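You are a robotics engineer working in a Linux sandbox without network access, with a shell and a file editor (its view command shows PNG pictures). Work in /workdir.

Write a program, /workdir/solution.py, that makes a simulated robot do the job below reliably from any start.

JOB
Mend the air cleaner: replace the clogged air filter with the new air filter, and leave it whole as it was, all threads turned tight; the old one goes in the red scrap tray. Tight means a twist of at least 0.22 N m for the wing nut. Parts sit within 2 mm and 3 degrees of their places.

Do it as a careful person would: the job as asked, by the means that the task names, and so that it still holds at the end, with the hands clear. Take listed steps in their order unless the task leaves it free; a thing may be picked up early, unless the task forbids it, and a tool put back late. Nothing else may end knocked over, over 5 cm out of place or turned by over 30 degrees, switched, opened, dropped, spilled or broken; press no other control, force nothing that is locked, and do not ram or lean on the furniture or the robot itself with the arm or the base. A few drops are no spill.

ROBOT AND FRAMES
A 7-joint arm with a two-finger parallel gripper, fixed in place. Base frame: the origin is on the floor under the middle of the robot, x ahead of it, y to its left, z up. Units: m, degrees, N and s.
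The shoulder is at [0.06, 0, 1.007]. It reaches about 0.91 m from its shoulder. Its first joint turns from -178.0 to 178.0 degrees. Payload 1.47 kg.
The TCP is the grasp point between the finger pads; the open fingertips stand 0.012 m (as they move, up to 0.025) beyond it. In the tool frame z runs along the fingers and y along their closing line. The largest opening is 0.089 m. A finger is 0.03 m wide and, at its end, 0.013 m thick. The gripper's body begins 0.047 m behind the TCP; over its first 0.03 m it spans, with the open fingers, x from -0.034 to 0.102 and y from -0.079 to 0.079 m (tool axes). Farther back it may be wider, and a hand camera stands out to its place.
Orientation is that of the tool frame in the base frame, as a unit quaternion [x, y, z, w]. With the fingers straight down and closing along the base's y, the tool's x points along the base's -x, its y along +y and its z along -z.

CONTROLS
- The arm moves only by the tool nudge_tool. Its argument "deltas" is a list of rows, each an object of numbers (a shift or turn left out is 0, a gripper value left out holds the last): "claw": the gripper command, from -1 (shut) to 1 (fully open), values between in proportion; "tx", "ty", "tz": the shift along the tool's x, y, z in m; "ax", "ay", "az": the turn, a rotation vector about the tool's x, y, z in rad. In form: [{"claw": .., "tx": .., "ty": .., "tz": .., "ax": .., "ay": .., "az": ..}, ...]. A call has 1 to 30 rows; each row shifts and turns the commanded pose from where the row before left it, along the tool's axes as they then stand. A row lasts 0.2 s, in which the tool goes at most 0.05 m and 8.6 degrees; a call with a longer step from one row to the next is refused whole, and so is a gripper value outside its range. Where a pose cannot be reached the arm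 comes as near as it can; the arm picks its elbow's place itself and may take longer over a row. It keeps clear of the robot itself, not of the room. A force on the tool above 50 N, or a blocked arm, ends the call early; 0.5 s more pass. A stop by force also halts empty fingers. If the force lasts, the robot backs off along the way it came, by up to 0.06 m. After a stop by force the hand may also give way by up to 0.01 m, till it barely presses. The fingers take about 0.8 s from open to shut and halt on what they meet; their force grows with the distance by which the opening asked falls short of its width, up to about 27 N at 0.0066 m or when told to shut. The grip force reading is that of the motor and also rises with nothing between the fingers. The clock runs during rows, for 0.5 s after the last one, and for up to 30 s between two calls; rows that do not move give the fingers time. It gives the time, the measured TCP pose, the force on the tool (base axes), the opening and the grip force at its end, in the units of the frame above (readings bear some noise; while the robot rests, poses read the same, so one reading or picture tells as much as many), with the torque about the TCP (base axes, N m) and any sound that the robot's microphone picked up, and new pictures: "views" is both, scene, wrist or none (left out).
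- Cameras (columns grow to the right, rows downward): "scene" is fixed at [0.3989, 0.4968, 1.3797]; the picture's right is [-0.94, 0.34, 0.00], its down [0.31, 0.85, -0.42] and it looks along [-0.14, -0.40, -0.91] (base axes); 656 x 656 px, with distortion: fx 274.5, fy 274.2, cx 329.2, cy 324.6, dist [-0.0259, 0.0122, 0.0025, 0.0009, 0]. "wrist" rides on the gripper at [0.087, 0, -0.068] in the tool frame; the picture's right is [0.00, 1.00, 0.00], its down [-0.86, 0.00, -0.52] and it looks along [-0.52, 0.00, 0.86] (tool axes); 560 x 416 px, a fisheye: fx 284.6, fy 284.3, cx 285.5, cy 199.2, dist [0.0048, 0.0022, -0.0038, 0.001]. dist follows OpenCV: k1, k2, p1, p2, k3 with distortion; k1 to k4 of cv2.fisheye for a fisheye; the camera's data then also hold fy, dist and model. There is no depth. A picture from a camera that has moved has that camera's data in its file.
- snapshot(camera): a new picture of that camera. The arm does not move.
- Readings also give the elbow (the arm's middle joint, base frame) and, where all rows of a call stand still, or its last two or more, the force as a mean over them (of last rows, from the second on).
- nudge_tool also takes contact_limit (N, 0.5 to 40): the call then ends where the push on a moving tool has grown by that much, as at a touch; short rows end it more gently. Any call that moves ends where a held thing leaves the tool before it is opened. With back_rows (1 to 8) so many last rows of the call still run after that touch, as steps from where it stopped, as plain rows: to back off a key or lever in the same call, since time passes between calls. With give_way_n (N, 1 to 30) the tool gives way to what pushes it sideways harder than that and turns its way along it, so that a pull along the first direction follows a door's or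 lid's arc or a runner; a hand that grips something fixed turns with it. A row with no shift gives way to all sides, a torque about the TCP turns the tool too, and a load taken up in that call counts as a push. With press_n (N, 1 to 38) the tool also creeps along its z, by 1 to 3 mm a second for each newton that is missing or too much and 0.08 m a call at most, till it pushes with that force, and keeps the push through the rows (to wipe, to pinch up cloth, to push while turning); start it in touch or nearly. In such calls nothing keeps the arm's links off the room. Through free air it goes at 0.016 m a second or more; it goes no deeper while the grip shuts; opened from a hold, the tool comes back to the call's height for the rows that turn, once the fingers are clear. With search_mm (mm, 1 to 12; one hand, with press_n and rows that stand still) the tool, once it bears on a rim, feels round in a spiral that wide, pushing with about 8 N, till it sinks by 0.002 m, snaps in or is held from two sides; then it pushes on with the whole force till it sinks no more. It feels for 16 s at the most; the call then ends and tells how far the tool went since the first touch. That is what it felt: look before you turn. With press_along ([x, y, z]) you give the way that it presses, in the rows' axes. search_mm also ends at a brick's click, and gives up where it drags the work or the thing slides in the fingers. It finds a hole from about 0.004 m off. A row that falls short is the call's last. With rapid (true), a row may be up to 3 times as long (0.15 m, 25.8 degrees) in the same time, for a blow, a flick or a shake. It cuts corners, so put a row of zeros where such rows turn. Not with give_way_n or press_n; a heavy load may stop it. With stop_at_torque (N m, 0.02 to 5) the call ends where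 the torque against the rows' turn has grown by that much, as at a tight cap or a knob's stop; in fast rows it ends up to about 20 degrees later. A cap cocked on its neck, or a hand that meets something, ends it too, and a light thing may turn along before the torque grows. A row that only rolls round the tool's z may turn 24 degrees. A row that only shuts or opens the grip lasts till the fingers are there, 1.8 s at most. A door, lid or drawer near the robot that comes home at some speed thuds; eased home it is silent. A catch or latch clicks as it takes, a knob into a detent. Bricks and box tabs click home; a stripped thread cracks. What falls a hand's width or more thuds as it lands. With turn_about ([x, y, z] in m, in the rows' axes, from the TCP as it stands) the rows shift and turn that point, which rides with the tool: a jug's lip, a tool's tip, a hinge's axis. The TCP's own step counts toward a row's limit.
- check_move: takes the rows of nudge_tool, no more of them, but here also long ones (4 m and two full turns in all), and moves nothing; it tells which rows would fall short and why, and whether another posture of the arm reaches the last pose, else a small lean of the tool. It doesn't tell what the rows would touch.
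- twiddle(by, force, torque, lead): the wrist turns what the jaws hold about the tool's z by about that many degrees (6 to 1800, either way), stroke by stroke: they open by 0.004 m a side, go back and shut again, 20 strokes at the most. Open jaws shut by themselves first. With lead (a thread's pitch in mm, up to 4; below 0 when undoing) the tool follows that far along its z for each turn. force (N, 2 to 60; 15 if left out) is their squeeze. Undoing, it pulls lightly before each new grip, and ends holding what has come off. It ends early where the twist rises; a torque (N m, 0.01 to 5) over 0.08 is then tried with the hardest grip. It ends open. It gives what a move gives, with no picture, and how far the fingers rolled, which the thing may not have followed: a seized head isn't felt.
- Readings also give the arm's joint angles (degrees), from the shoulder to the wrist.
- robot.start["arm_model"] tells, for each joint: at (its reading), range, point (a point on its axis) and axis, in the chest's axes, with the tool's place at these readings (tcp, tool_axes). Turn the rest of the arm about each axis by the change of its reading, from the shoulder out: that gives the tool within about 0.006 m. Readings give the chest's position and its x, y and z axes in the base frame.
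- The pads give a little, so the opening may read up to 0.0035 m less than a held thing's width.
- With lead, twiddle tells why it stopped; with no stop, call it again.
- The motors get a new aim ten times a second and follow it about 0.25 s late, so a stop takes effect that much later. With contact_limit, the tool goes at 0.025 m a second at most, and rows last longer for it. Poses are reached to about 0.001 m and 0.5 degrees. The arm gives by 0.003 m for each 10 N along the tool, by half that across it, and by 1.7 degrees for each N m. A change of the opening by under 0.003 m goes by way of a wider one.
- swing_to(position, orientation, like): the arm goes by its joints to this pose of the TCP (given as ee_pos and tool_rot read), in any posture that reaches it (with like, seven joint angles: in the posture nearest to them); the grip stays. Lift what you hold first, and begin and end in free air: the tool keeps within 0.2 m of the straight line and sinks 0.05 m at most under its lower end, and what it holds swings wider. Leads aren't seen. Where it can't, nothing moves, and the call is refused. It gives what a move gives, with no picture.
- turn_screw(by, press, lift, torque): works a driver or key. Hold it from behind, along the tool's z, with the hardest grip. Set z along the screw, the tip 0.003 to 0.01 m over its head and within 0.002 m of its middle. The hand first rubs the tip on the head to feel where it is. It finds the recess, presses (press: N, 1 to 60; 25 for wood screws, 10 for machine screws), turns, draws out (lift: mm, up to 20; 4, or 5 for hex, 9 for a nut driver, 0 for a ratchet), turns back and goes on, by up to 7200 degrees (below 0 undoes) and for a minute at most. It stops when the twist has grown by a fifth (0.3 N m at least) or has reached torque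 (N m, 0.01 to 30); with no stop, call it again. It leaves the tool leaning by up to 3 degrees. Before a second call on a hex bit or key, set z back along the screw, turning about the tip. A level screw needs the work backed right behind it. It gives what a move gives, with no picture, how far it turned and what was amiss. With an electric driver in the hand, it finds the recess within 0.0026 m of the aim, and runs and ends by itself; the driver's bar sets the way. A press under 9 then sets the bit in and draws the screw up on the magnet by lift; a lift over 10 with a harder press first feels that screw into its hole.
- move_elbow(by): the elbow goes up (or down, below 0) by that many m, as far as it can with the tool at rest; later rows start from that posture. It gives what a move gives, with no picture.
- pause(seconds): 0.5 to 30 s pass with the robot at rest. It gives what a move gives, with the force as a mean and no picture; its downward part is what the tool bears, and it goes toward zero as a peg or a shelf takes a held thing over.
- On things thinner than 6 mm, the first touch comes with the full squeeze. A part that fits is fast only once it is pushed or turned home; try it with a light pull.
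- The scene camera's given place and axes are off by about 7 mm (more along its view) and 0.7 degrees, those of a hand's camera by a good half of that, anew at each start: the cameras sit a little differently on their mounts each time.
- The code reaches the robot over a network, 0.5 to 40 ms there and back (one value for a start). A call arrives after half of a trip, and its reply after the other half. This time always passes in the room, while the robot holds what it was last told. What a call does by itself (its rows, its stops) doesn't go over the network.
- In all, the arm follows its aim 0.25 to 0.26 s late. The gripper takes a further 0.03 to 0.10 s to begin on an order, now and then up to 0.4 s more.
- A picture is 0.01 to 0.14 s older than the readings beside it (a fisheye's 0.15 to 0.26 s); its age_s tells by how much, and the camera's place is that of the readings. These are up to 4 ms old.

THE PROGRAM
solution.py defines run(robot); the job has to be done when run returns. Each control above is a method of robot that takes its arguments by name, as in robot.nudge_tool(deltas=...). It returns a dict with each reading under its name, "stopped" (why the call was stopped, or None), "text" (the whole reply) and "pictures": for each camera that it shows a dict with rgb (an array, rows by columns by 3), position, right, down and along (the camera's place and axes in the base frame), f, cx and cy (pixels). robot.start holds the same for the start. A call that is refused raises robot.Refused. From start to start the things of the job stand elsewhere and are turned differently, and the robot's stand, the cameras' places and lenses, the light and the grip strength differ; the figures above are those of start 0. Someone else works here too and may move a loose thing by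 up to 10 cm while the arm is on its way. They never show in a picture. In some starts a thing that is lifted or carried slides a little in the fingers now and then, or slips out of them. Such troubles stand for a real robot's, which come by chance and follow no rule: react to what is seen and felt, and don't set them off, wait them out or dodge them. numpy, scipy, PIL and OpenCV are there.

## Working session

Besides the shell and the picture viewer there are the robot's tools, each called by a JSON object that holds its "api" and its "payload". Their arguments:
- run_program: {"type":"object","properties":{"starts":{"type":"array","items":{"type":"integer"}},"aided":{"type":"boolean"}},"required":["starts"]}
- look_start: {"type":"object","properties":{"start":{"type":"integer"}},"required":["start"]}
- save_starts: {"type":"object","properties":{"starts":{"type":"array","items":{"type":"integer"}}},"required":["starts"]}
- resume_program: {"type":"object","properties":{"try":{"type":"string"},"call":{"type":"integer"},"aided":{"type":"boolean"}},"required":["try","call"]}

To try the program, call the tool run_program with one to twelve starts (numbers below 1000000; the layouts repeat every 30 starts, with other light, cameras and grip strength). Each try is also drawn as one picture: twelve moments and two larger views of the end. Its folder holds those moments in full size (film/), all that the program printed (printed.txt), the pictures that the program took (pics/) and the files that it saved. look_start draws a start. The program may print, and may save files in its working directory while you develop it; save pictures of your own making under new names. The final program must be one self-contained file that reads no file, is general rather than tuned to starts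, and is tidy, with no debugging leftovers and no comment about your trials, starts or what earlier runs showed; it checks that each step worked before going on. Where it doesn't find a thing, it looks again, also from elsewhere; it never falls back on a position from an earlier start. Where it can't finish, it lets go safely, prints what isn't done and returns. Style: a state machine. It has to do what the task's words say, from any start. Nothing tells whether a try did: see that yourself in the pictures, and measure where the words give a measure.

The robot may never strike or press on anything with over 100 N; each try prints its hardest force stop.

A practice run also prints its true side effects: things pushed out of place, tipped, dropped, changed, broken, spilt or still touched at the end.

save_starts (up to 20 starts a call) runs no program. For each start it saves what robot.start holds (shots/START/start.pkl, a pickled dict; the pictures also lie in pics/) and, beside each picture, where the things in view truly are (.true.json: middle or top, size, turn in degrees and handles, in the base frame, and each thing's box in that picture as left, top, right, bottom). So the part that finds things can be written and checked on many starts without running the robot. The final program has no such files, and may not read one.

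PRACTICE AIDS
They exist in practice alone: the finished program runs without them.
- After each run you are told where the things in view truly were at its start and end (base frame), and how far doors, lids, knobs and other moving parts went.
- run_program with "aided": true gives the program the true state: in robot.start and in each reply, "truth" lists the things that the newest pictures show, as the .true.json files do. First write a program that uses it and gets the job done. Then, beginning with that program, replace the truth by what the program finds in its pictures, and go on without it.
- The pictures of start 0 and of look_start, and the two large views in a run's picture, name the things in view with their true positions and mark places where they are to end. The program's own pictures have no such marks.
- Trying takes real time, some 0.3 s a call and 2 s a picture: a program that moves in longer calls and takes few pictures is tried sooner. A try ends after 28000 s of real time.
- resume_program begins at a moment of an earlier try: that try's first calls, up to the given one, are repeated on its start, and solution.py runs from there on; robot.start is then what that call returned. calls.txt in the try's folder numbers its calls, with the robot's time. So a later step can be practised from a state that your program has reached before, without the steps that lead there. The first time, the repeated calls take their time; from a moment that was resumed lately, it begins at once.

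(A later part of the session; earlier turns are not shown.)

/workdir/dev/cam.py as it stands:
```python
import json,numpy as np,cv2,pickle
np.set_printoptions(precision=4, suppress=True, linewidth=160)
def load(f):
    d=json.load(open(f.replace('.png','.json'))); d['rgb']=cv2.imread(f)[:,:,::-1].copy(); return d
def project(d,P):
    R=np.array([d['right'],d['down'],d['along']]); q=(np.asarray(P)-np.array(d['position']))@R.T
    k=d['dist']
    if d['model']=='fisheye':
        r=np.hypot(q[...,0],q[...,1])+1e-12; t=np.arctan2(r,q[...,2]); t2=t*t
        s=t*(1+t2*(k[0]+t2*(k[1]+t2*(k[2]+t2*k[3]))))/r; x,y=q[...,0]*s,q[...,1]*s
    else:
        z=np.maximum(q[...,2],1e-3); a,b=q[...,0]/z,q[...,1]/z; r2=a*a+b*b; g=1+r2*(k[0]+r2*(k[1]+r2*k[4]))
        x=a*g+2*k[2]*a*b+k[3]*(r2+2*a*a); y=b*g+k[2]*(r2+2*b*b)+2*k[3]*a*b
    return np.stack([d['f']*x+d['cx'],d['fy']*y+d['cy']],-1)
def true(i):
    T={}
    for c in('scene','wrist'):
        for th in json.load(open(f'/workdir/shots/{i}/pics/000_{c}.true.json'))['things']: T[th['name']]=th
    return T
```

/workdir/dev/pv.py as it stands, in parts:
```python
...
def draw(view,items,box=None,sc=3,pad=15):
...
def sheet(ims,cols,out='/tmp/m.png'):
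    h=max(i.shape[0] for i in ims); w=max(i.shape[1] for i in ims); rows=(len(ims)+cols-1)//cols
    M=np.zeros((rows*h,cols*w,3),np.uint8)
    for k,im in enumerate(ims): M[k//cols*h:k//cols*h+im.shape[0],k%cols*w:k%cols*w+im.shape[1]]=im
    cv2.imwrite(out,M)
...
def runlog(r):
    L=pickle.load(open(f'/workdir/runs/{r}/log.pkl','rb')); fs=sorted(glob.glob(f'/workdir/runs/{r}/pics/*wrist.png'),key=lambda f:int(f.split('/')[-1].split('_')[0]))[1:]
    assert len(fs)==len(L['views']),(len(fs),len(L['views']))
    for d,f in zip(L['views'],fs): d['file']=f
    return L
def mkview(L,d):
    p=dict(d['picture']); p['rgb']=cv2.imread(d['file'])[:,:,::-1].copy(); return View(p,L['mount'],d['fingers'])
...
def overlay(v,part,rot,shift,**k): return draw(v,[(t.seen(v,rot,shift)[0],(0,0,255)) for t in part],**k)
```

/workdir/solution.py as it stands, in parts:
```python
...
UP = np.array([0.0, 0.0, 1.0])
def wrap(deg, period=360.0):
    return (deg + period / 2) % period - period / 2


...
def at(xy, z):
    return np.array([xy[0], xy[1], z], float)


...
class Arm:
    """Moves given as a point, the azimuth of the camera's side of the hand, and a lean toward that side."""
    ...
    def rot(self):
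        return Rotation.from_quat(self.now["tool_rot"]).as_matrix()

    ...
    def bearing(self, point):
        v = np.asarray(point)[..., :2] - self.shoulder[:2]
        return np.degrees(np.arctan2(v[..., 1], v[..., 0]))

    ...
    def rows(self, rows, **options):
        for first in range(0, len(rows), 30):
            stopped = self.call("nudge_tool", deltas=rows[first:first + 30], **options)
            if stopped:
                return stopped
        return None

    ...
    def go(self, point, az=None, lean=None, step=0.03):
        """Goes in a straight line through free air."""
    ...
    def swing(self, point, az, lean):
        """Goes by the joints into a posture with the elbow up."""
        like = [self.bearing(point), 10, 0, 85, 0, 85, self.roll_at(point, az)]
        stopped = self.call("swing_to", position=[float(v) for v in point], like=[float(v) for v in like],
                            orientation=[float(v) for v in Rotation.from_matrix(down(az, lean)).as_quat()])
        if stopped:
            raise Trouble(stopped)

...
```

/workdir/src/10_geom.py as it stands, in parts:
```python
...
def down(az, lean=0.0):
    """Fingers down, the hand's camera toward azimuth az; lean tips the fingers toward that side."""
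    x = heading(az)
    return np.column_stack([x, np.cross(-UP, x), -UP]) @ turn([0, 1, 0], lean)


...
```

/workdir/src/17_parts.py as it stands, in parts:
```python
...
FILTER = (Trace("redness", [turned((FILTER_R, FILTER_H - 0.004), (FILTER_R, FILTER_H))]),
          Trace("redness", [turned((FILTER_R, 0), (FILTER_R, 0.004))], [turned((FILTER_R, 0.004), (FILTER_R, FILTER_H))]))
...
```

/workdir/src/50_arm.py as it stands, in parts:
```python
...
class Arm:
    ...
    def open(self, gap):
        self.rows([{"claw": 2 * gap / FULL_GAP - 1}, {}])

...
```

```bash
cd /workdir; cat src/70_job.py dev/wrap.py dev/lg.sh; cat dev/pv.py
```

```text
# ---------------------------------------------------------------- the job

UNDO, DO_UP = -1, 1
STROKE_END = 90.0
ON_HUB = 0.0342
TRIES = 4


class Job:
    """The state machine: each state is a method that does one step, checks it and names the next."""

    def __init__(self, robot):
        self.robot, self.arm = robot, Arm(robot)
        self.cleaner = self.tray = self.hands = None
        self.views = []
        self.tight_z = None

    def run(self):
        state, troubles = "survey", Counter()
        while state != "done":
            try:
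                state = getattr(self, state)()
            except (Trouble, self.robot.Refused) as trouble:
                troubles[state] += 1
                print(f"{state}: {trouble}")
                self.let_go()
                if troubles[state] >= TRIES:
                    print(f"Not done: stopped at the step '{state}'.")
                    return
        print("The air cleaner is mended.")

    def let_go(self):
        raise

    def survey(self):
        """Finds the scrap tray with the scene camera, and the cleaner beside it with the hand's camera."""
        arm = self.arm
        scene = View(self.robot.snapshot(camera="scene")["pictures"]["scene"])
        guesses = [place for score, place, _ in find_trays(scene, arm.shoulder, 0.95, 3)
                   if score > 0.35 and 0.3 < flat(place, arm.shoulder) < 0.9]
        guesses += [arm.shoulder + 0.55 * heading(deg) for deg in (0, 40, 80, 120, -40, -80, -120)]
        arm.go(at(arm.pos, max(arm.pos[2], 1.12)))
        for guess in guesses:
            bearing = arm.bearing(guess)
            arm.swing(arm.within_reach(at(guess, 1.10) - 0.055 * heading(bearing), bearing, 22), bearing, 22)
            self.views = [arm.look()]
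            score, tray, _ = find_trays(self.views[0], guess, 0.4)[0]
            self.cleaner = find_cleaner(self.views[0], tray) if score > 0.6 else None
            if self.cleaner is not None:
                self.tray = tray
                return "measure"
        raise Trouble("the air cleaner is not in sight")

    def measure(self):
        """Looks at the cleaner from all round, which fixes its axis and how the camera sits on the hand."""
        arm, views = self.arm, []
        for z, roll in ((1.02, 0), (0.96, 130), (0.90, 90), (0.90, 0), (0.90, -90), (0.96, -130)):
            point, az = at(self.cleaner, z), arm.bearing(self.cleaner) - roll
            lean = arm.least_lean(point, az)
            arm.go(arm.within_reach(point, az, lean), az, lean)
            views.append(arm.look())

        def place(values, view, part):
            view.remount(values[:6])
            return turn(UP, values[8 if part is PLATE else 9]), at(values[6:8], BENCH_Z if part is PLATE else NUT_SEAT)

        spread = [0.004] * 3 + [0.007] * 3 + [0.01, 0.01, 5, 10]
        rough, _ = fit(place, [(view, PLATE) for view in views], [0] * 6 + [*self.cleaner, 0], spread, (12, 6, 3))
        nut = best_standing(views[3], NUT, [[*rough[6:8], yaw] for yaw in range(0, 180, 30)], NUT_SEAT, 0.4)
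        if nut is None:
            raise Trouble("the wing nut does not show on the cleaner")
        sights = [(view, part) for view in views for part in (PLATE, NUT)]
        values, agrees = fit(place, sights, [*rough[:9], nut[2]], spread, (5, 3, 2, 2))
        if agrees < 0.6:
            raise Trouble("the views of the cleaner do not agree")
        arm.mount, self.cleaner = values[:6], values[6:9]
        self.views += views
        for view in self.views:
            view.remount(arm.mount)
        return "chart"

    def chart(self):
        """Charts the bench from the views so far, with the tray and the new filter on it."""
        axis = at(self.cleaner, 0)
        bench = Bench(axis, self.cleaner[2])
        self.hands = Handler(self.arm, axis, bench)
        self.sight_tray(self.views[1])
        bench.chart(self.views)
        for view in self.views[1:]:
            pose = find_part(NEW_FILTER, view, bench, axis, 0.4)
            if pose is not None:
                self.hands.note(NEW_FILTER, pose)
                break
        else:
            self.hands.locate(NEW_FILTER)
        bench.chart(self.views)
        return "unscrew"

    def sight_tray(self, view):
        score, place, yaw = find_trays(view, self.tray, 0.2)[0]
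        if score > 0.5:
            self.tray = place
            self.hands.bench.put("tray", [TRAY], [place[0], place[1], yaw], BENCH_Z)
        return score > 0.5

    def nut_on_stud(self):
        """The height and the wings' azimuth of the nut on the stud, or None."""
        arm, axis = self.arm, self.hands.axis
        az = arm.az if abs(arm.roll_at(axis, arm.az)) < MAX_ROLL else arm.bearing(axis)
        self.hands.travel(at(axis, 0.915), az, 0)
        if arm.gap < 0.04:
            arm.open(0.05)
        view = arm.look()
        fits = [fit(lambda values, *_: (turn(UP, values[1]), at(axis, values[0])), [(view, NUT)],
                    [NUT_SEAT + 0.003, yaw], [0.004, 15], (8, 4, 2)) for yaw in range(0, 180, 30)]
        values, agrees = max(fits, key=lambda f: f[1])
        return values if agrees > 0.5 else None

    def pinch_nut(self, sense):
        """Pinches the wings of the nut on the stud, the wrist at the start of a stroke; gives the TCP's height."""
        arm, axis = self.arm, self.hands.axis
        seen = self.nut_on_stud()
        if seen is None:
            raise Trouble("the wing nut is not on the stud")
        z, wings = seen
        az = arm.bearing(axis) - sense * (wrap(sense * arm.roll_at(axis, wings) + 50, 180) - 50)
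        arm.go(at(axis, 0.915), az, 0)
        arm.open(WING_NUT.opening)
        arm.settle(at(axis, z + ON_HUB + 0.012), az, 0)
        met = arm.feel(at(axis, z + ON_HUB - 0.004), az, 0, 2.0, step=0.001)
        if not met or abs(arm.pos[2] - z - ON_HUB) > 0.003:
            raise Trouble("the fingertips did not come down on the nut's hub")
        height = arm.pos[2] + 0.001
        self.regrip(height, az)
        return height

    def regrip(self, height, az):
        self.arm.settle(at(self.hands.axis, height), az, 0, 0.0006)
        self.arm.shut()
        if abs(self.arm.gap - WING_NUT.width) > 0.002:
            raise Trouble("the fingers did not close on the nut's wings")

    def next_stroke(self, sense, height):
        """Lets go of the wings, rolls back by half a turn and pinches them again."""
        az = self.arm.az + 180 * sense
        self.arm.open(0.05)
        self.arm.roll(-180 * sense)
        self.regrip(height, az)

    def stroke_left(self, sense):
        return STROKE_END - sense * self.arm.roll_at(self.hands.axis, self.arm.az)

    def nut_is_caught(self):
        """Tries the pinched nut with a light pull."""
        arm = self.arm
        arm.rows([{"tz": -0.0015}] * 2)
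        caught = arm.weight() > 2.0
        if caught:
            arm.rows([{"tz": 0.003}])
        return caught

    def unscrew(self):
        arm = self.arm
        height = self.pinch_nut(UNDO)
        self.tight_z = self.tight_z or height
        for _ in range(24):
            stroke = self.stroke_left(UNDO)
            stopped = arm.roll(-stroke)
            if stopped or arm.gap > WING_NUT.width + 0.003:
                raise Trouble("the wings slipped in the fingers")
            height += PITCH * stroke / 360
            if height > self.tight_z + 0.004 and not self.nut_is_caught():
                self.hands.hold = Hold(WING_NUT, np.array([0, 0, ON_HUB + 0.001]), 0.0)
                return "park_nut"
            self.next_stroke(UNDO, height)
        raise Trouble("the wing nut does not come off")

    def park_nut(self):
        hands = self.hands
        hands.lift()
        foot, az, _ = hands.parking(WING_NUT)
        hands.park(foot, az)
        return "remove_cover"

    def remove_cover(self):
        hands = self.hands
        foot, az, lean = hands.parking(LID)
        hands.grasp(LID, at(hands.axis, COVER_SEAT), az, lean)
        hands.lift()
        hands.park(foot, az)
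        return "scrap_old"

    def scrap_old(self):
        hands = self.hands
        if not self.sight_tray(hands.view_from(hands.axis, 0.97)):
            raise Trouble("the scrap tray is not in sight")
        _, az, lean = hands.stance(OLD_FILTER, at(self.tray, TRAY_FLOOR)[None], but="tray")
        hands.grasp(OLD_FILTER, at(hands.axis, FILTER_SEAT), az, lean)
        hands.lift()
        hands.set_down(at(self.tray, TRAY_FLOOR), az)
        return "fit_filter"

    def fit_filter(self):
        self.hands.pick(NEW_FILTER)
        self.hands.lift()
        self.hands.insert(FILTER_SEAT)
        return "fit_cover"

    def fit_cover(self):
        self.hands.pick(LID)
        self.hands.lift()
        self.hands.insert(COVER_SEAT)
        return "start_nut"

    def start_nut(self):
        arm, hands = self.arm, self.hands
        hands.pick(WING_NUT)
        hands.lift()
        az = arm.bearing(hands.axis) + 140
        hands.carry(at(hands.axis, NUT_START + 0.015), az)
        for offset in SEARCH[:7]:
            arm.settle(hands.tcp_for(at(hands.axis + offset, NUT_START + 0.008), az), az, 0)
            arm.feel(hands.tcp_for(at(hands.axis + offset, NUT_START - 0.004), az), az, 0, 2.0, step=0.001)
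            if hands.foot()[2] < NUT_START + 0.0012:
                arm.rows([{"tz": 0.001}])
                arm.roll(280, step=12, stop_at_torque=0.2)
                if self.nut_is_caught():
                    hands.release()
                    return "tighten"
            arm.go(hands.tcp_for(at(hands.axis, NUT_START + 0.01), arm.az))
        raise Trouble("the wing nut does not take the thread")

    def tighten(self):
        arm = self.arm
        height = self.pinch_nut(DO_UP)
        for _ in range(24):
            before = self.stroke_left(DO_UP)
            while self.stroke_left(DO_UP) > 5:
                if not arm.roll(self.stroke_left(DO_UP), step=22.5 if height > self.tight_z + 0.0012 else 8, stop_at_torque=0.2):
                    break
                if arm.twist() > 0.12:
                    return self.snug()
            height = max(height - PITCH * before / 360, self.tight_z)
            if height < self.tight_z + 0.0012 and arm.twist() > 0.12:
                return self.snug()
            self.next_stroke(DO_UP, height)
        raise Trouble("the wing nut does not get tight")

    def snug(self):
        arm = self.arm
        for _ in range(12):
            twist = arm.twist()
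            if twist > TIGHT:
                arm.open(0.03)
                return "inspect"
            arm.roll(float(np.clip((TIGHT + 0.04 - twist) / 0.02, 3, 10)))
        raise Trouble("the wing nut does not get tight")

    def inspect(self):
        seen = self.nut_on_stud()
        if seen is None or abs(seen[0] - NUT_SEAT) > 0.002:
            raise Trouble("the wing nut is not down on the cover")
        self.hands.rise()
        return "done"


def run(robot):
    Job(robot).run()


# ---- development logging
import pickle as _pk, traceback as _tb, inspect as _ins, time as _time
_log=open('log.txt','w'); _views=[]; _n=[0]; _truth={}
def _say(*a): print(*a,file=_log,flush=True)
def _f(v,k=1e3,d=1): return '['+' '.join(f'{x*k:.{d}f}' for x in v)+']'
def _stack(): return '/'.join(f.function for f in _ins.stack(0)[2:12][::-1] if f.function not in('run','rows','call','<module>','_call','_run_code','_run_module_code','run_path','_run_module_as_main','_look','_fit','<listcomp>'))
_c=Arm.call
def _call(self,control,**k):
    r=_c(self,control,**k); n=self.now; _n[0]+=1
    d=k.get('deltas'); o={a:b for a,b in k.items() if a not in('deltas','position','orientation','like')}
    _say(f"{_n[0]+1} t={n['t']} {_stack()} {len(d) if d else control} {o or ''} p={_f(self.pos)} az={wrap(self.az):.1f} L={self.lean:.1f} gap={self.gap*1e3:.1f} ff={n['finger_force']} F={_f(n.get('mean force',n['contact_force']),1)} Tz={n['ft_torque'][2]} q3={n['joint angles'][2]:.0f} q7={n['joint angles'][6]:.0f}",('STOP '+r[:90]) if r else '', ('HEARD '+str(n['heard'])) if n.get('heard') else '')
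    if n.get('truth') and k.get('views'):
        for t in n['truth']:
            if t['name'] in('wing nut','air cleaner cover','new air filter','clogged air filter','red scrap tray'):
                s=(tuple(t['centre']),t['yaw'],t['tilt'])
                if _truth.get(t['name'])!=s: _truth[t['name']]=s; _say('   TRUE',t['name'],_f(t['centre'],d=0),'yaw',t['yaw'],'tilt',t['tilt'])
    return r
Arm.call=_call
_l=Arm.look
def _look(self):
    v=_l(self); _views.append(dict(call=_n[0]+1,where=_stack(),picture=v.picture,fingers=v.fingers,mount=self.mount,pos=self.pos,rot=self.rot,gap=self.gap,truth=self.now.get('truth'))); return v
Arm.look=_look
_fit0=fit
def fit(place,sights,guess,spread,reaches):
    x,q=_fit0(place,sights,guess,spread,reaches)
    if q>.3: _say('   fit',_stack().split('/')[-1],np.round(x,4).tolist(),round(q,2))
    return x,q
def run(robot):
    job=Job(robot)
    try: job.run()
    except Exception: _say(_tb.format_exc()); print(_tb.format_exc()[-400:])
    finally:
        for v in _views: v['picture']={k:x for k,x in v['picture'].items() if k!='rgb'}
        _pk.dump(dict(views=_views,cleaner=job.cleaner,mount=job.arm.mount,bench=job.hands and (job.hands.bench.like,job.hands.bench.unlike)),open('log.pkl','wb'))
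#!/bin/bash
# lg.sh run from to
awk -v a=$2 -v b=$3 '/^[0-9]+ t=/{n=$1} n>=a&&n<=b' runs/$1/log.txt | grep -v EXTRA | sed -E "s/ ff=[0-9.]+//; s/ q3=.* q7=-?[0-9]+//; s/\{'views': 'wrist'\}//; s/'contact_limit'/cl/; s/stopped in //; s/t=[0-9.]+ //; s/: the force on the tool.*//; s/ Tz=-?0.0[0-9]?//; s/([0-9]+) [a-z_]+\//\1 /" | cut -c1-${4:-150}
import sys,glob,time; sys.path.insert(0,'/workdir/dev')
from cam import load,true
exec(''.join(open(f).read() for f in sorted(glob.glob('/workdir/src/[0-4]*.py'))))
np.set_printoptions(precision=4, suppress=True, linewidth=170)
STARTS=[31,32,33,36,37,42,43,47,49,52,55,58]
def pics(s): return sorted(glob.glob(f'/workdir/runs/010_start{s}/pics/*wrist.png'))[1:]
def draw(view,items,box=None,sc=3,pad=15):
    pts=[(view.project(p),c) for p,c in items if len(p)]
    if box is None:
        a=np.vstack([p for p,c in pts]); box=np.r_[np.maximum(a.min(0)-pad,0),a.max(0)+pad].astype(int)
    x0,y0,x1,y1=box
    im=cv2.resize(view.rgb[y0:y1,x0:x1,::-1].astype(np.uint8),None,fx=sc,fy=sc,interpolation=cv2.INTER_CUBIC)
    for p,c in pts:
        for u in p: cv2.circle(im,tuple(np.round(((u-[x0,y0]+.5)*sc-.5)*16).astype(int).tolist()),14,c,-1,cv2.LINE_AA,4)
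    return im
def sheet(ims,cols,out='/tmp/m.png'):
    h=max(i.shape[0] for i in ims); w=max(i.shape[1] for i in ims); rows=(len(ims)+cols-1)//cols
    M=np.zeros((rows*h,cols*w,3),np.uint8)
    for k,im in enumerate(ims): M[k//cols*h:k//cols*h+im.shape[0],k%cols*w:k%cols*w+im.shape[1]]=im
    cv2.imwrite(out,M)
import pickle
S11=[32,33,36,42,55,34,35,38,39,50,59]
def views11(s): return [View(p,None,f) for p,f,_ in pickle.load(open(f'/workdir/runs/011_start{s}/log.pkl','rb'))]
def runlog(r):
    L=pickle.load(open(f'/workdir/runs/{r}/log.pkl','rb')); fs=sorted(glob.glob(f'/workdir/runs/{r}/pics/*wrist.png'),key=lambda f:int(f.split('/')[-1].split('_')[0]))[1:]
    assert len(fs)==len(L['views']),(len(fs),len(L['views']))
    for d,f in zip(L['views'],fs): d['file']=f
    return L
def mkview(L,d):
    p=dict(d['picture']); p['rgb']=cv2.imread(d['file'])[:,:,::-1].copy(); return View(p,L['mount'],d['fingers'])
def mkbench(L):
    b=Bench(at(L['cleaner'],0),L['cleaner'][2]); b.like,b.unlike=L['bench']; return b
def tr(d,name):
    return next((t for t in d['truth'] or [] if t['name']==name),None)
def overlay(v,part,rot,shift,**k): return draw(v,[(t.seen(v,rot,shift)[0],(0,0,255)) for t in part],**k)
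```

```bash
cd /workdir; grep -n "tighten\|snug" runs/012_start42/log.txt | head -3; n=$(grep -m1 " tighten" runs/012_start42/log.txt | cut -d' ' -f1); tail -1 runs/012_start42/log.txt | cut -c1-100; awk '/^[0-9]+ t=/{split($3,a,"/"); s=a[1]; split($2,b,"="); if(!(s in f)){f[s]=b[2]; o[++k]=s}; l[s]=b[2]; c[s]++} END{for(i=1;i<=k;i++) print o[i], f[o[i]], l[o[i]], c[o[i]]}' runs/012_start42/log.txt; grep " tighten" runs/012_start42/log.txt | grep -v "settle\|open\|shut" | tail -50 | sed -E "s/ ff=[0-9.]+//; s/ q3=.* q7=/ q7=/; s/t=[0-9.]+ //; s/tighten\///; s/\{'seconds': 0.5\}//; s/ L=[-0-9.]+//" | cut -c1-150
```

```text
605:278 t=447.9 tighten/pinch_nut/nut_on_stud/travel/go 3  p=[320.7 535.3 914.3] az=-76.4 L=-0.2 gap=20.2 ff=0.1 F=[0.1 0.2 -0.7] Tz=0.01 q3=-4 q7=139  
607:279 t=449.2 tighten/pinch_nut/nut_on_stud/open 2  p=[320.7 535.3 914.3] az=-76.4 L=-0.2 gap=50.1 ff=0.1 F=[0.3 -0.0 0.0] Tz=-0.01 q3=-4 q7=139  
609:280 t=449.9 tighten/pinch_nut/nut_on_stud/look 1 {'views': 'wrist'} p=[320.7 535.3 914.3] az=-76.4 L=-0.2 gap=50.1 ff=0.0 F=[-0.1 -0.1 0.2] Tz=-0.01 q3=-4 q7=139  
   EXTRA {"joints allow a turn about the tool's z of": [250.0, -130.0]}
survey 2.1 5.5 3
measure 8.5 28.6 12
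unscrew 33.3 192.5 101
park_nut 193.9 212.6 11
remove_cover 215.5 250.6 23
scrap_old 253.9 291.9 26
fit_filter 295.3 343.6 34
fit_cover 347.1 392.0 31
start_nut 395.7 446.7 35
tighten 447.9 831.0 329
inspect 832.3 835.8 4
556 twist pause  p=[319.1 535.8 876.8] az=149.0 gap=3.5 F=[-0.9 0.3 0.1] Tz=-0.05 q7=-72  
557 roll 23 {'stop_at_torque': 0.2} p=[319.1 535.9 876.8] az=148.1 gap=3.5 F=[-1.0 0.3 -0.5] Tz=-0.06 q7=-71 STOP stopped in row 2: the torque grew by
558 twist pause  p=[319.1 535.9 876.8] az=148.2 gap=3.5 F=[-0.3 0.3 0.1] Tz=-0.03 q7=-71  
559 twist pause  p=[319.1 535.9 876.8] az=148.2 gap=3.4 F=[-0.4 -0.0 -0.1] Tz=-0.1 q7=-71  
560 twist pause  p=[319.1 535.9 876.8] az=148.2 gap=3.7 F=[-0.8 0.3 0.1] Tz=-0.03 q7=-71  
561 twist pause  p=[319.1 535.9 876.8] az=148.2 gap=3.1 F=[-0.7 0.5 0.0] Tz=0.03 q7=-71  
562 roll 23 {'stop_at_torque': 0.2} p=[319.0 536.0 876.9] az=147.5 gap=3.6 F=[-1.1 0.1 0.7] Tz=-0.13 q7=-70 STOP stopped in row 2: the torque grew by 
563 twist pause  p=[319.0 536.0 876.9] az=147.5 gap=3.6 F=[-0.5 0.1 0.0] Tz=-0.08 q7=-70  
564 twist pause  p=[319.0 536.0 876.9] az=147.5 gap=3.6 F=[-0.7 0.4 0.2] Tz=-0.11 q7=-70  
565 twist pause  p=[319.0 536.0 876.9] az=147.5 gap=3.6 F=[-0.6 0.3 0.2] Tz=-0.02 q7=-70  
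566 twist pause  p=[319.0 536.0 876.9] az=147.5 gap=3.6 F=[-0.4 0.4 0.1] Tz=-0.12 q7=-70  
567 roll 23 {'stop_at_torque': 0.2} p=[318.9 536.1 876.9] az=146.8 gap=3.2 F=[0.2 1.1 1.1] Tz=0.06 q7=-70 STOP stopped in row 2: the torque grew by th
568 twist pause  p=[318.9 536.0 876.9] az=146.8 gap=3.2 F=[-0.1 0.2 0.1] Tz=0.1 q7=-70  
569 twist pause  p=[318.9 536.0 876.9] az=146.8 gap=3.2 F=[-0.5 0.3 -0.1] Tz=-0.02 q7=-70  
570 twist pause  p=[318.9 536.0 876.9] az=146.8 gap=3.2 F=[-0.4 0.1 0.2] Tz=-0.09 q7=-70  
571 twist pause  p=[318.9 536.0 876.9] az=146.8 gap=3.2 F=[-0.5 -0.0 -0.1] Tz=0.06 q7=-70  
572 roll 23 {'stop_at_torque': 0.2} p=[318.8 536.1 876.9] az=146.1 gap=3.2 F=[-0.8 0.6 0.7] Tz=-0.07 q7=-69 STOP stopped in row 2: the torque grew by 
573 twist pause  p=[318.8 536.1 876.9] az=146.1 gap=3.2 F=[-0.7 0.2 -0.3] Tz=-0.08 q7=-69  
574 twist pause  p=[318.9 536.1 876.9] az=146.2 gap=3.2 F=[-0.7 0.2 -0.1] Tz=-0.04 q7=-69  
575 twist pause  p=[318.8 536.1 876.9] az=146.1 gap=3.2 F=[-0.4 -0.1 -0.1] Tz=-0.07 q7=-69  
576 twist pause  p=[318.8 536.1 876.9] az=146.2 gap=3.2 F=[-0.5 0.3 -0.4] Tz=0.02 q7=-69  
577 roll 23 {'stop_at_torque': 0.2} p=[318.4 535.9 877.0] az=145.7 gap=3.6 F=[-1.1 0.5 0.1] Tz=0.01 q7=-68 STOP stopped in row 2: the torque grew by t
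578 twist pause  p=[318.4 535.9 877.0] az=145.7 gap=3.6 F=[-0.7 0.1 0.1] Tz=-0.09 q7=-68  
579 twist pause  p=[318.4 535.9 877.0] az=145.7 gap=3.6 F=[-0.4 0.2 -0.2] Tz=-0.01 q7=-68  
580 twist pause  p=[318.4 535.9 877.0] az=145.7 gap=3.6 F=[-0.6 0.3 -0.2] Tz=-0.04 q7=-68  
581 twist pause  p=[318.4 535.9 877.0] az=145.7 gap=3.6 F=[-0.6 0.2 -0.1] Tz=-0.12 q7=-68  
582 roll 23 {'stop_at_torque': 0.2} p=[318.4 536.0 877.0] az=145.2 gap=3.6 F=[-0.6 0.0 0.2] Tz=0.16 q7=-68 STOP stopped in row 2: the torque grew by t
583 twist pause  p=[318.3 536.0 877.0] az=145.3 gap=3.6 F=[-0.0 0.0 -0.1] Tz=0.07 q7=-68  
584 twist pause  p=[318.3 536.0 877.0] az=145.3 gap=3.6 F=[0.2 0.2 0.2] Tz=0.02 q7=-68  
585 twist pause  p=[318.3 536.0 877.0] az=145.3 gap=3.6 F=[0.2 -0.2 -0.1] Tz=0.14 q7=-68  
586 twist pause  p=[318.3 536.0 877.0] az=145.3 gap=3.6 F=[0.5 0.0 0.1] Tz=0.03 q7=-68  
587 roll 23 {'stop_at_torque': 0.2} p=[318.2 536.2 877.0] az=144.3 gap=3.3 F=[0.3 0.9 -0.4] Tz=-0.02 q7=-67 STOP stopped in row 2: the torque grew by 
588 twist pause  p=[318.2 536.2 877.0] az=144.3 gap=3.3 F=[-0.6 0.4 -0.1] Tz=0.01 q7=-67  
589 twist pause  p=[318.2 536.2 877.0] az=144.3 gap=3.3 F=[-0.3 0.2 -0.2] Tz=0.0 q7=-67  
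590 twist pause  p=[318.2 536.2 877.0] az=144.3 gap=3.3 F=[-0.5 0.3 0.2] Tz=0.09 q7=-67  
591 twist pause  p=[318.2 536.2 877.0] az=144.3 gap=3.3 F=[-0.5 0.3 -0.1] Tz=0.08 q7=-67  
592 roll 23 {'stop_at_torque': 0.2} p=[318.1 536.2 877.0] az=143.9 gap=3.7 F=[-1.6 1.1 -0.2] Tz=0.21 q7=-67 STOP stopped in row 2: the torque grew by 
593 twist pause  p=[318.1 536.2 877.0] az=143.9 gap=3.7 F=[-0.3 0.4 -0.1] Tz=0.15 q7=-67  
594 twist pause  p=[318.1 536.2 877.0] az=143.9 gap=3.7 F=[-0.7 -0.1 -0.1] Tz=0.08 q7=-67  
595 twist pause  p=[318.1 536.3 877.0] az=143.9 gap=3.7 F=[-0.5 0.2 0.2] Tz=0.12 q7=-67  
596 twist pause  p=[318.1 536.2 877.0] az=143.9 gap=3.7 F=[-0.2 0.1 -0.1] Tz=0.2 q7=-67  
597 snug/twist pause  p=[318.1 536.2 877.0] az=143.9 gap=3.7 F=[-0.4 -0.1 0.1] Tz=0.14 q7=-67  
598 snug/twist pause  p=[318.1 536.2 877.0] az=143.9 gap=3.7 F=[-0.4 0.3 0.1] Tz=0.11 q7=-67  
599 snug/twist pause  p=[318.1 536.2 877.0] az=143.9 gap=3.7 F=[-0.4 0.2 -0.2] Tz=0.2 q7=-67  
600 snug/twist pause  p=[318.1 536.2 877.0] az=143.9 gap=3.7 F=[-0.3 0.1 0.3] Tz=0.19 q7=-67  
601 snug/roll 2  p=[318.1 536.4 877.1] az=135.2 gap=6.6 F=[0.5 1.0 -0.2] Tz=0.85 q7=-59  
602 snug/twist pause  p=[318.2 536.5 877.2] az=135.1 gap=6.0 F=[0.4 -0.1 0.1] Tz=0.84 q7=-59  
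603 snug/twist pause  p=[318.2 536.5 877.2] az=135.1 gap=6.0 F=[0.4 -0.1 -0.1] Tz=0.78 q7=-58  
604 snug/twist pause  p=[318.2 536.5 877.2] az=135.0 gap=5.7 F=[0.7 -0.1 0.2] Tz=0.72 q7=-58  
605 snug/twist pause  p=[318.3 536.5 877.2] az=135.0 gap=5.7 F=[0.5 -0.2 0.1] Tz=0.78 q7=-58  
```

```bash
cd /workdir; grep " tighten" runs/012_start42/log.txt | grep "roll" | sed -E "s/ ff=[0-9.]+//; s/ q3=.* q7=/ q7=/; s/t=[0-9.]+ //; s/tighten\///; s/\{'stop_at_torque': 0.2\}//; s/ L=[-0-9.]+//; s/p=\[[^ ]* [^ ]* /z=/; s/ F=\[.*\]//; s/stopped in //; s/the torque grew by the//" | cut -c1-120 | awk 'NR<=32'; grep "^59[0-3] \|^557 " runs/012_start42/calls.txt | cut -c1-200; grep -i "nut" runs/012_start42/printed.txt | head; ls runs/012_start42
```

```text
291 roll 7  z=881.6] az=-26.5 gap=3.6 Tz=0.05 q7=92  
293 next_stroke/roll 9  z=882.1] az=153.9 gap=50.0 Tz=0.0 q7=-77  
295 roll 9  z=881.7] az=-26.0 gap=3.5 Tz=-0.01 q7=92  
297 next_stroke/roll 9  z=881.7] az=154.2 gap=49.3 Tz=0.0 q7=-78  
303 roll 9  z=880.1] az=-25.7 gap=3.6 Tz=0.02 q7=91  
305 next_stroke/roll 9  z=881.2] az=154.2 gap=49.6 Tz=-0.02 q7=-77  
307 roll 10  z=880.8] az=-25.9 gap=3.1 Tz=0.0 q7=92  
309 next_stroke/roll 9  z=881.2] az=154.3 gap=49.3 Tz=0.01 q7=-78  
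315 roll 10  z=879.0] az=-26.2 gap=3.5 Tz=0.07 q7=91  
317 next_stroke/roll 9  z=879.7] az=154.0 gap=50.4 Tz=-0.02 q7=-77  
320 roll 9  z=879.1] az=-26.2 gap=3.5 Tz=0.04 q7=92  
322 next_stroke/roll 9  z=879.1] az=154.1 gap=50.6 Tz=-0.03 q7=-78  
328 roll 9  z=878.4] az=-25.8 gap=3.9 Tz=0.06 q7=91  
330 next_stroke/roll 9  z=879.5] az=154.3 gap=50.5 Tz=0.01 q7=-77  
335 roll 10  z=878.0] az=-26.1 gap=3.2 Tz=-0.06 q7=92  
337 next_stroke/roll 9  z=878.8] az=153.8 gap=50.1 Tz=0.01 q7=-77  
342 roll 9  z=877.3] az=-25.9 gap=3.4 Tz=0.04 q7=91  
348 next_stroke/roll 9  z=878.1] az=154.5 gap=50.2 Tz=0.02 q7=-77  
350 roll 24  z=877.7] az=-26.1 gap=3.2 Tz=0.04 q7=92  
356 next_stroke/roll 9  z=878.0] az=153.9 gap=50.4 Tz=0.01 q7=-77  
360 roll 24  z=876.7] az=8.5 gap=3.5 Tz=-0.04 q7=59 STOP row 20:  amount asked; the commanded pose is now the meas 
365 roll 6  z=876.7] az=5.6 gap=3.5 Tz=-0.13 q7=61 STOP row 2:  amount asked; the commanded pose is now the measu 
370 roll 5  z=876.7] az=3.0 gap=3.7 Tz=-0.18 q7=64 STOP row 2:  amount asked; the commanded pose is now the measu 
375 roll 5  z=876.7] az=1.4 gap=3.8 Tz=-0.17 q7=65 STOP row 2:  amount asked; the commanded pose is now the measu 
380 roll 5  z=876.7] az=-0.2 gap=3.6 Tz=-0.23 q7=67 STOP row 2:  amount asked; the commanded pose is now the measu 
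385 roll 5  z=876.7] az=-1.4 gap=3.5 Tz=-0.14 q7=68 STOP row 2:  amount asked; the commanded pose is now the measu 
390 roll 5  z=876.7] az=-2.5 gap=3.7 Tz=-0.17 q7=69 STOP row 2:  amount asked; the commanded pose is now the measu 
395 roll 4  z=876.7] az=-3.8 gap=3.6 Tz=-0.25 q7=70 STOP row 2:  amount asked; the commanded pose is now the measu 
400 roll 4  z=876.7] az=-5.0 gap=3.6 Tz=-0.27 q7=72 STOP row 2:  amount asked; the commanded pose is now the measu 
405 roll 4  z=876.7] az=-6.5 gap=3.6 Tz=-0.24 q7=73 STOP row 2:  amount asked; the commanded pose is now the measu 
410 roll 4  z=876.7] az=-7.5 gap=3.6 Tz=-0.19 q7=74 STOP row 2:  amount asked; the commanded pose is now the measu 
415 roll 4  z=876.7] az=-8.9 gap=3.6 Tz=-0.25 q7=75 STOP row 2:  amount asked; the commanded pose is now the measu 
557 782.8 s nudge_tool
590 815.0 s pause
591 816.0 s pause
592 816.8 s nudge_tool
593 817.8 s pause
calls.txt
film
film.png
log.pkl
log.txt
pics
printed.txt
solution.py
```

```bash
cd /workdir; grep " tighten" runs/012_start42/log.txt | awk '$1>=360' | awk '{for(i=1;i<=NF;i++){if($i~/^az=/)az=$i; if($i~/^Tz=/)tz=substr($i,4); if($i~/^gap=/)g=$i}; if($3~/twist/){s=s" "tz} else {print prev, "| rest", s; s=""; prev=$1" "$3" "az" "g" Tz="tz}} END{print prev,"| rest",s}' | sed 's/tighten\///' | cut -c1-110; tail -12 runs/012_start42/printed.txt | cut -c1-300
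```

```text
 | rest 
360 roll az=8.5 gap=3.5 Tz=-0.04 | rest  -0.15 -0.08 -0.1 -0.03
365 roll az=5.6 gap=3.5 Tz=-0.13 | rest  -0.16 -0.05 -0.03 -0.01
370 roll az=3.0 gap=3.7 Tz=-0.18 | rest  0.02 -0.03 -0.03 0.03
375 roll az=1.4 gap=3.8 Tz=-0.17 | rest  -0.13 -0.12 -0.03 -0.1
380 roll az=-0.2 gap=3.6 Tz=-0.23 | rest  -0.08 -0.11 -0.02 0.0
385 roll az=-1.4 gap=3.5 Tz=-0.14 | rest  -0.15 -0.03 -0.02 -0.02
390 roll az=-2.5 gap=3.7 Tz=-0.17 | rest  -0.17 -0.05 0.02 -0.03
395 roll az=-3.8 gap=3.6 Tz=-0.25 | rest  -0.14 -0.13 -0.16 -0.03
400 roll az=-5.0 gap=3.6 Tz=-0.27 | rest  -0.18 -0.14 -0.05 0.0
405 roll az=-6.5 gap=3.6 Tz=-0.24 | rest  -0.16 -0.14 -0.06 -0.04
410 roll az=-7.5 gap=3.6 Tz=-0.19 | rest  -0.08 -0.04 -0.07 -0.01
415 roll az=-8.9 gap=3.6 Tz=-0.25 | rest  -0.11 -0.02 -0.09 0.02
420 roll az=-9.9 gap=3.6 Tz=-0.19 | rest  -0.07 -0.12 -0.17 -0.01
425 roll az=-10.8 gap=3.6 Tz=-0.17 | rest  -0.15 -0.03 -0.07 -0.13
430 roll az=-11.7 gap=3.6 Tz=-0.19 | rest  -0.17 -0.13 -0.18 -0.13
435 roll az=-12.6 gap=3.6 Tz=-0.25 | rest  -0.13 -0.07 -0.17 -0.04
440 roll az=-14.1 gap=3.6 Tz=-0.23 | rest  -0.22 -0.23 -0.05 -0.01
445 roll az=-14.8 gap=3.6 Tz=-0.3 | rest  -0.22 -0.06 -0.15 -0.06
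450 roll az=-15.6 gap=3.6 Tz=-0.25 | rest  -0.07 -0.06 -0.21 0.01
455 roll az=-16.8 gap=3.6 Tz=-0.37 | rest  -0.32 -0.23 -0.23 -0.2
460 roll az=-17.2 gap=3.6 Tz=-0.2 | rest  -0.1 -0.09 -0.11 -0.18
465 roll az=-17.9 gap=3.6 Tz=-0.33 | rest  -0.29 -0.18 -0.06 -0.04
470 roll az=-18.5 gap=3.6 Tz=-0.31 | rest  -0.23 -0.11 -0.09 -0.18
475 roll az=-19.5 gap=3.6 Tz=-0.28 | rest  -0.29 -0.2 -0.18 -0.16
480 roll az=-20.7 gap=3.6 Tz=-0.18 | rest  -0.1 -0.13 -0.09 -0.02
485 roll az=-21.4 gap=3.6 Tz=-0.3 | rest  -0.13 -0.23 -0.02 -0.01 -0.05 -0.13 0.05 -0.17
494 next_stroke/open az=-21.1 gap=50.0 Tz=0.0 | rest 
495 next_stroke/roll az=159.0 gap=50.0 Tz=-0.02 | rest 
496 next_stroke/regrip/shut az=158.9 gap=3.1 Tz=-0.05 | rest 
497 roll az=157.3 gap=3.5 Tz=-0.32 | rest  -0.28 -0.16 -0.21 -0.07
502 roll az=156.3 gap=3.5 Tz=-0.23 | rest  -0.15 -0.16 -0.15 -0.21
507 roll az=155.8 gap=3.5 Tz=-0.36 | rest  -0.32 -0.22 -0.14 -0.08
512 roll az=154.9 gap=3.5 Tz=-0.26 | rest  -0.21 -0.21 -0.14 -0.13
517 roll az=153.8 gap=3.5 Tz=-0.19 | rest  -0.17 -0.14 -0.06 -0.09
522 roll az=153.1 gap=3.5 Tz=-0.33 | rest  -0.27 -0.19 -0.16 -0.17
527 roll az=152.5 gap=3.5 Tz=-0.22 | rest  -0.06 -0.09 -0.18 -0.15
532 roll az=151.5 gap=3.5 Tz=-0.16 | rest  -0.17 -0.11 -0.22 -0.16
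537 roll az=150.5 gap=3.5 Tz=-0.2 | rest  -0.16 -0.18 -0.09 -0.01
542 roll az=150.1 gap=3.5 Tz=-0.13 | rest  -0.14 -0.07 0.01 0.02
547 roll az=149.4 gap=3.5 Tz=-0.06 | rest  -0.17 -0.16 -0.04 0.04
552 roll az=148.8 gap=3.5 Tz=-0.28 | rest  -0.12 -0.04 -0.14 -0.05
557 roll az=148.1 gap=3.5 Tz=-0.06 | rest  -0.03 -0.1 -0.03 0.03
562 roll az=147.5 gap=3.6 Tz=-0.13 | rest  -0.08 -0.11 -0.02 -0.12
567 roll az=146.8 gap=3.2 Tz=0.06 | rest  0.1 -0.02 -0.09 0.06
572 roll az=146.1 gap=3.2 Tz=-0.07 | rest  -0.08 -0.04 -0.07 0.02
577 roll az=145.7 gap=3.6 Tz=0.01 | rest  -0.09 -0.01 -0.04 -0.12
582 roll az=145.2 gap=3.6 Tz=0.16 | rest  0.07 0.02 0.14 0.03
587 roll az=144.3 gap=3.3 Tz=-0.02 | rest  0.01 0.0 0.09 0.08
592 roll az=143.9 gap=3.7 Tz=0.21 | rest  0.15 0.08 0.12 0.2 0.14 0.11 0.2 0.19
601 snug/roll az=135.2 gap=6.6 Tz=0.85 | rest  0.84 0.78 0.72 0.78
606 snug/open az=133.9 gap=29.8 Tz=0.02 | rest 
The air cleaner is mended.
```

```bash
cd /workdir; cat src/[0-5]*.py > solution.py; cat >> solution.py <<'E'

def run(robot):
    arm=Arm(robot)
    arm.go(at(arm.pos,1.12))
    rng=np.random.default_rng(1)
    A=[];B=[];C=[]
    for k,(xy,roll) in enumerate([((0.45,0.25),0),((0.5,0.3),60),((0.35,0.4),-70),((0.55,0.1),120),((0.3,0.3),-120)]):
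        p=at(xy,1.08); az=arm.bearing(p)-roll
        if k==0: arm.swing(p,az,0)
        arm.go(p+0.05*UP+[0.05,0,0],az,0); arm.go(p+0.03*UP,az,0)
        e=[]
        def err(q): return f"({(arm.pos-q)[0]*1e3:.1f} {(arm.pos-q)[1]*1e3:.1f} {(arm.pos-q)[2]*1e3:.1f}|{wrap(arm.az-az):.1f} {arm.lean:.1f} {np.degrees(arm.rot[2,1]):.1f})"
        e.append(err(p+0.03*UP))
        for h in (0.022,0.016,0.012,0.009,0.0):
            q=p+h*UP; arm.go(q,az,0); e.append(err(q))
        print('legs',*e)
        e=[]
        q=q+[0.0015,0,0]
        for _ in range(4):
            d=arm.rot.T@(q-arm.pos)*0.6
            arm.rows([dict(tx=float(d[0]),ty=float(d[1]),tz=float(d[2])),{},{}]); e.append(err(q))
        print('  tiny',*e)
E
```

```text
(no output)
```

{"api": "run_program", "payload": {"starts": [42], "aided": true}}

```text
start 42: the program ran to its end; ended at 87 s after 59 calls; force stops 0; side effects: none; picture: runs/013_start42/film.png
truly, at the start (base frame, m): new air filter middle [0.112, 0.572, 0.775], turned 168.0 degrees; air cleaner cover middle [0.32, 0.535, 0.814], turned 0.0 degrees; wing nut middle [0.32, 0.535, 0.851], turned 0.0 degrees; scrap top [0.504, 0.507, 0.744], turned -2.0 degrees; short socket wrench middle [-0.07, 0.6, 0.807], turned 90.0 degrees; oil plunger middle [-0.044, 0.47, 0.756], turned 0.0 degrees; rotor screw middle [-0.082, 0.47, 0.755], turned 0.0 degrees; rotor screw middle [-0.118, 0.47, 0.755], turned 0.0 degrees; rotor screw middle [-0.154, 0.47, 0.755], turned 0.0 degrees
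truly, at the end (base frame, m): new air filter middle [0.112, 0.572, 0.775], turned 168.0 degrees; air cleaner cover middle [0.32, 0.535, 0.814], turned 0.0 degrees; wing nut middle [0.32, 0.535, 0.851], turned 0.0 degrees; scrap top [0.504, 0.507, 0.744], turned -2.0 degrees; red scrap tray middle [0.504, 0.507, 0.756], turned -2.0 degrees
legs (-0.5 0.7 0.9|-0.1 0.0 -0.1) (0.7 -0.3 0.8|0.4 0.0 -0.1) (0.2 -0.9 -0.8|-0.1 0.0 0.4) (-0.7 0.0 0.2|-0.1 0.0 -0.1) (0.0 0.3 0.3|-0.1 0.0 -0.1) (-0.1 -1.0 -0.4|-0.1 0.0 -0.1)
  tiny (-0.1 0.0 0.1|-0.1 0.0 -0.1) (-0.9 1.0 -0.1|-0.1 0.0 -0.1) (-0.1 0.0 -0.1|-0.1 0.0 -0.1) (-0.1 1.5 -0.2|-0.1 0.0 -0.1)
legs (-0.1 1.1 0.3|0.2 0.2 0.2) (-0.6 -1.4 0.2|-0.3 -0.3 0.1) (0.8 1.0 -0.6|0.2 0.0 -0.5) (0.1 0.5 0.4|-0.3 0.2 0.2) (-0.3 -0.9 0.4|0.2 0.2 0.2) (0.2 -0.1 0.0|0.2 -0.2 -0.1)
  tiny (-0.4 0.7 0.1|0.2 -0.2 -0.1) (-0.4 0.6 0.1|0.2 -0.2 -0.1) (0.3 -0.4 0.1|0.2 -0.2 -0.1) (0.3 -0.3 0.1|0.2 -0.2 -0.1)
legs (-1.2 0.2 -0.6|-0.1 0.0 0.0) (0.6 -0.8 0.5|-0.2 0.0 0.0) (0.0 0.0 1.1|0.4 0.0 0.0) (1.2 -0.3 -0.5|-0.1 0.0 0.0) (-0.4 0.4 0.3|-0.1 0.0 0.0) (0.3 -0.3 1.0|-0.1 0.0 0.0)
  tiny (-0.4 0.2 -0.2|-0.1 0.0 0.0) (-0.4 0.1 -0.3|-0.1 0.0 0.0) (-0.4 0.1 -0.3|-0.1 0.0 0.0) (1.1 0.2 -0.3|-0.1 0.0 0.0)
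legs (0.7 -0.4 1.3|-0.3 -0.1 0.1) (0.1 0.6 -0.8|0.2 -0.1 0.1) (-1.0 0.3 0.0|0.1 0.3 0.1) (-0.3 0.9 0.1|0.1 0.0 -0.3) (0.1 0.4 0.0|-0.2 -0.2 0.1) (0.4 -0.5 -0.7|-0.2 0.1 -0.2)
  tiny (0.4 -0.7 -0.6|-0.2 0.1 -0.2) (-0.3 0.1 0.7|-0.2 0.1 -0.2) (0.3 -0.9 0.3|-0.2 0.1 -0.2) (-0.3 0.1 0.2|-0.2 0.1 -0.2)
legs (0.3 -1.3 0.7|-0.3 0.1 -0.0) (-0.4 1.1 0.1|0.3 -0.3 0.3) (0.8 -0.4 -0.2|-0.3 0.1 -0.0) (-0.3 0.3 0.6|0.2 0.1 -0.0) (-0.2 0.5 -0.4|-0.3 0.1 -0.0) (-0.4 -1.0 0.6|0.2 0.1 -0.0)
  tiny (-0.1 0.6 -0.9|0.2 0.1 -0.0) (-0.2 0.6 -0.8|0.2 0.1 -0.0) (-0.3 0.4 0.3|0.2 0.1 -0.0) (0.5 -0.5 0.5|0.2 0.1 -0.0)
```

```bash
cd /workdir; for s in 32 36 39 42; do echo == $s; grep "fit check_hold" runs/012_start$s/log.txt | head -12 | sed 's/ *fit check_hold //' | tr '\n' ' ' ; echo; done; grep -m3 "" runs/012_start36/printed.txt | cut -c1-200; ls runs/012_start42/pics | wc -l; python3 - <<'E'
import pickle
L=pickle.load(open('/workdir/runs/012_start42/log.pkl','rb'))
print([(i,d['where'].split('/')[0][:9]+':'+d['where'].split('/')[-1]) for i,d in enumerate(L['views'])])
print(L['views'][12]['truth'][:3])
E
```

```text
== 32
[-0.0002, -0.0005, 0.064, 0.3611] 0.79 [-0.0004, -0.0001, 0.064, 0.4891] 0.75 [0.0019, -0.0003, 0.0689, 0.6407] 0.98 [0.0022, -0.0003, 0.0689, 0.454] 0.93 [0.0018, -0.0002, 0.0689, 0.3802] 0.92 [0.0018, -0.0004, 0.069, 0.6407] 0.87 
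== 36
[-0.0222, 0.0004, 0.067, 24.0184] 0.78 [-0.0231, 0.0005, 0.0702, 24.9914] 0.75 [-0.0045, -0.0002, 0.0704, 5.1436] 0.98 [-0.0043, 0.0, 0.0703, 5.134] 0.91 [-0.0039, 0.0003, 0.0702, 4.8017] 0.98 [-0.0051, 0.0001, 0.0705, 5.495] 0.82 
== 39
[0.0004, -0.0003, 0.0644, -0.201] 0.8 [0.0003, -0.0002, 0.0643, 0.0403] 0.75 [-0.0263, -0.0003, 0.0696, 24.617] 0.99 [-0.0259, -0.0004, 0.0701, 24.4068] 0.99 [-0.0257, -0.0003, 0.0688, 24.4659] 0.97 [-0.0256, -0.0005, 0.0688, 24.6541] 0.89 [-0.0256, -0.0004, 0.0684, 24.3577] 0.98 [-0.0257, -0.0002, 0.0686, 24.7341] 0.94 [-0.0256, -0.0003, 0.0682, 24.4908] 0.98 [-0.0259, -0.0002, 0.0685, 24.8508] 0.86 [-0.0251, -0.0003, 0.0688, 24.111] 0.97 [-0.0255, -0.0004, 0.069, 24.3691] 0.94 
== 42
[0.0, 0.0002, 0.0653, -0.012] 0.83 [-0.0003, 0.0005, 0.0657, 0.3085] 0.69 [0.0023, 0.0009, 0.0686, 0.7397] 1.0 [0.0028, 0.0006, 0.0679, 0.5683] 0.95 [0.0025, 0.0004, 0.0681, 0.6258] 0.95 [0.002, 0.0004, 0.0688, 0.8985] 0.9 [0.0001, 0.0002, 0.0645, 0.3874] 0.75 [0.0002, 0.0005, 0.0642, 0.2445] 0.77 [0.0006, 0.0003, 0.0644, -0.1243] 0.75 [0.0038, 0.0002, 0.0655, -3.8733] 0.49 
fit_cover: stopped in row 5: the held thing left the tool; the commanded pose is now the measured one
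 819, in lift
    self.rise()
72
[(0, 'survey:survey'), (1, 'measure:measure'), (2, 'measure:measure'), (3, 'measure:measure'), (4, 'measure:measure'), (5, 'measure:measure'), (6, 'measure:measure'), (7, 'unscrew:nut_on_stud'), (8, 'park_nut:check_hold'), (9, 'park_nut:check_hold'), (10, 'remove_co:check_hold'), (11, 'remove_co:check_hold'), (12, 'scrap_old:view_from'), (13, 'scrap_old:check_hold'), (14, 'scrap_old:check_hold'), (15, 'fit_filte:pick'), (16, 'fit_filte:pick'), (17, 'fit_filte:check_hold'), (18, 'fit_filte:check_hold'), (19, 'fit_filte:check_hold'), (20, 'fit_filte:check_hold'), (21, 'fit_cover:pick'), (22, 'fit_cover:pick'), (23, 'fit_cover:check_hold'), (24, 'fit_cover:check_hold'), (25, 'fit_cover:check_hold'), (26, 'fit_cover:check_hold'), (27, 'start_nut:pick'), (28, 'start_nut:pick'), (29, 'start_nut:check_hold'), (30, 'start_nut:check_hold'), (31, 'tighten:nut_on_stud'), (32, 'inspect:nut_on_stud')]
[{'name': 'new air filter', 'centre': [0.112, 0.572, 0.775], 'size': [0.057, 0.057, 0.07], 'yaw': 168.0, 'tilt': 0, 'foot_top_z': [0.74, 0.81]}, {'name': 'air cleaner cover', 'centre': [0.088, 0.468, 0.768], 'size': [0.104, 0.104, 0.055], 'yaw': 0.0, 'tilt': 0, 'foot_top_z': [0.74, 0.795]}, {'name': 'wing nut', 'centre': [0.179, 0.426, 0.749], 'size': [0.038, 0.015, 0.018], 'yaw': 105.0, 'tilt': 0, 'foot_top_z': [0.74, 0.758]}]
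```

```bash
cd /workdir; cat > /tmp/t10.py <<'E'
exec(open('/workdir/dev/pv.py').read())
exec(open('/workdir/src/50_arm.py').read())
L=runlog('012_start42'); ims=[]
for i in (13,16,17,29):
    d=L['views'][i]; v=mkview(L,d)
    if i==17:
        ims.append(overlay(v,FILTER,d['rot']@down(0,0).T,d['pos']+d['rot']@[0,0,0.071],box=(130,60,440,330),sc=2))
    elif i==16:
        ims.append(overlay(v,FILTER,np.eye(3),at((0.112,0.572),0.74),box=(130,60,440,330),sc=2))
    else: ims.append(draw(v,[],box=(130,60,440,330),sc=2))
sheet(ims,2)
E
python3 /tmp/t10.py
```

```text
(no output)
```

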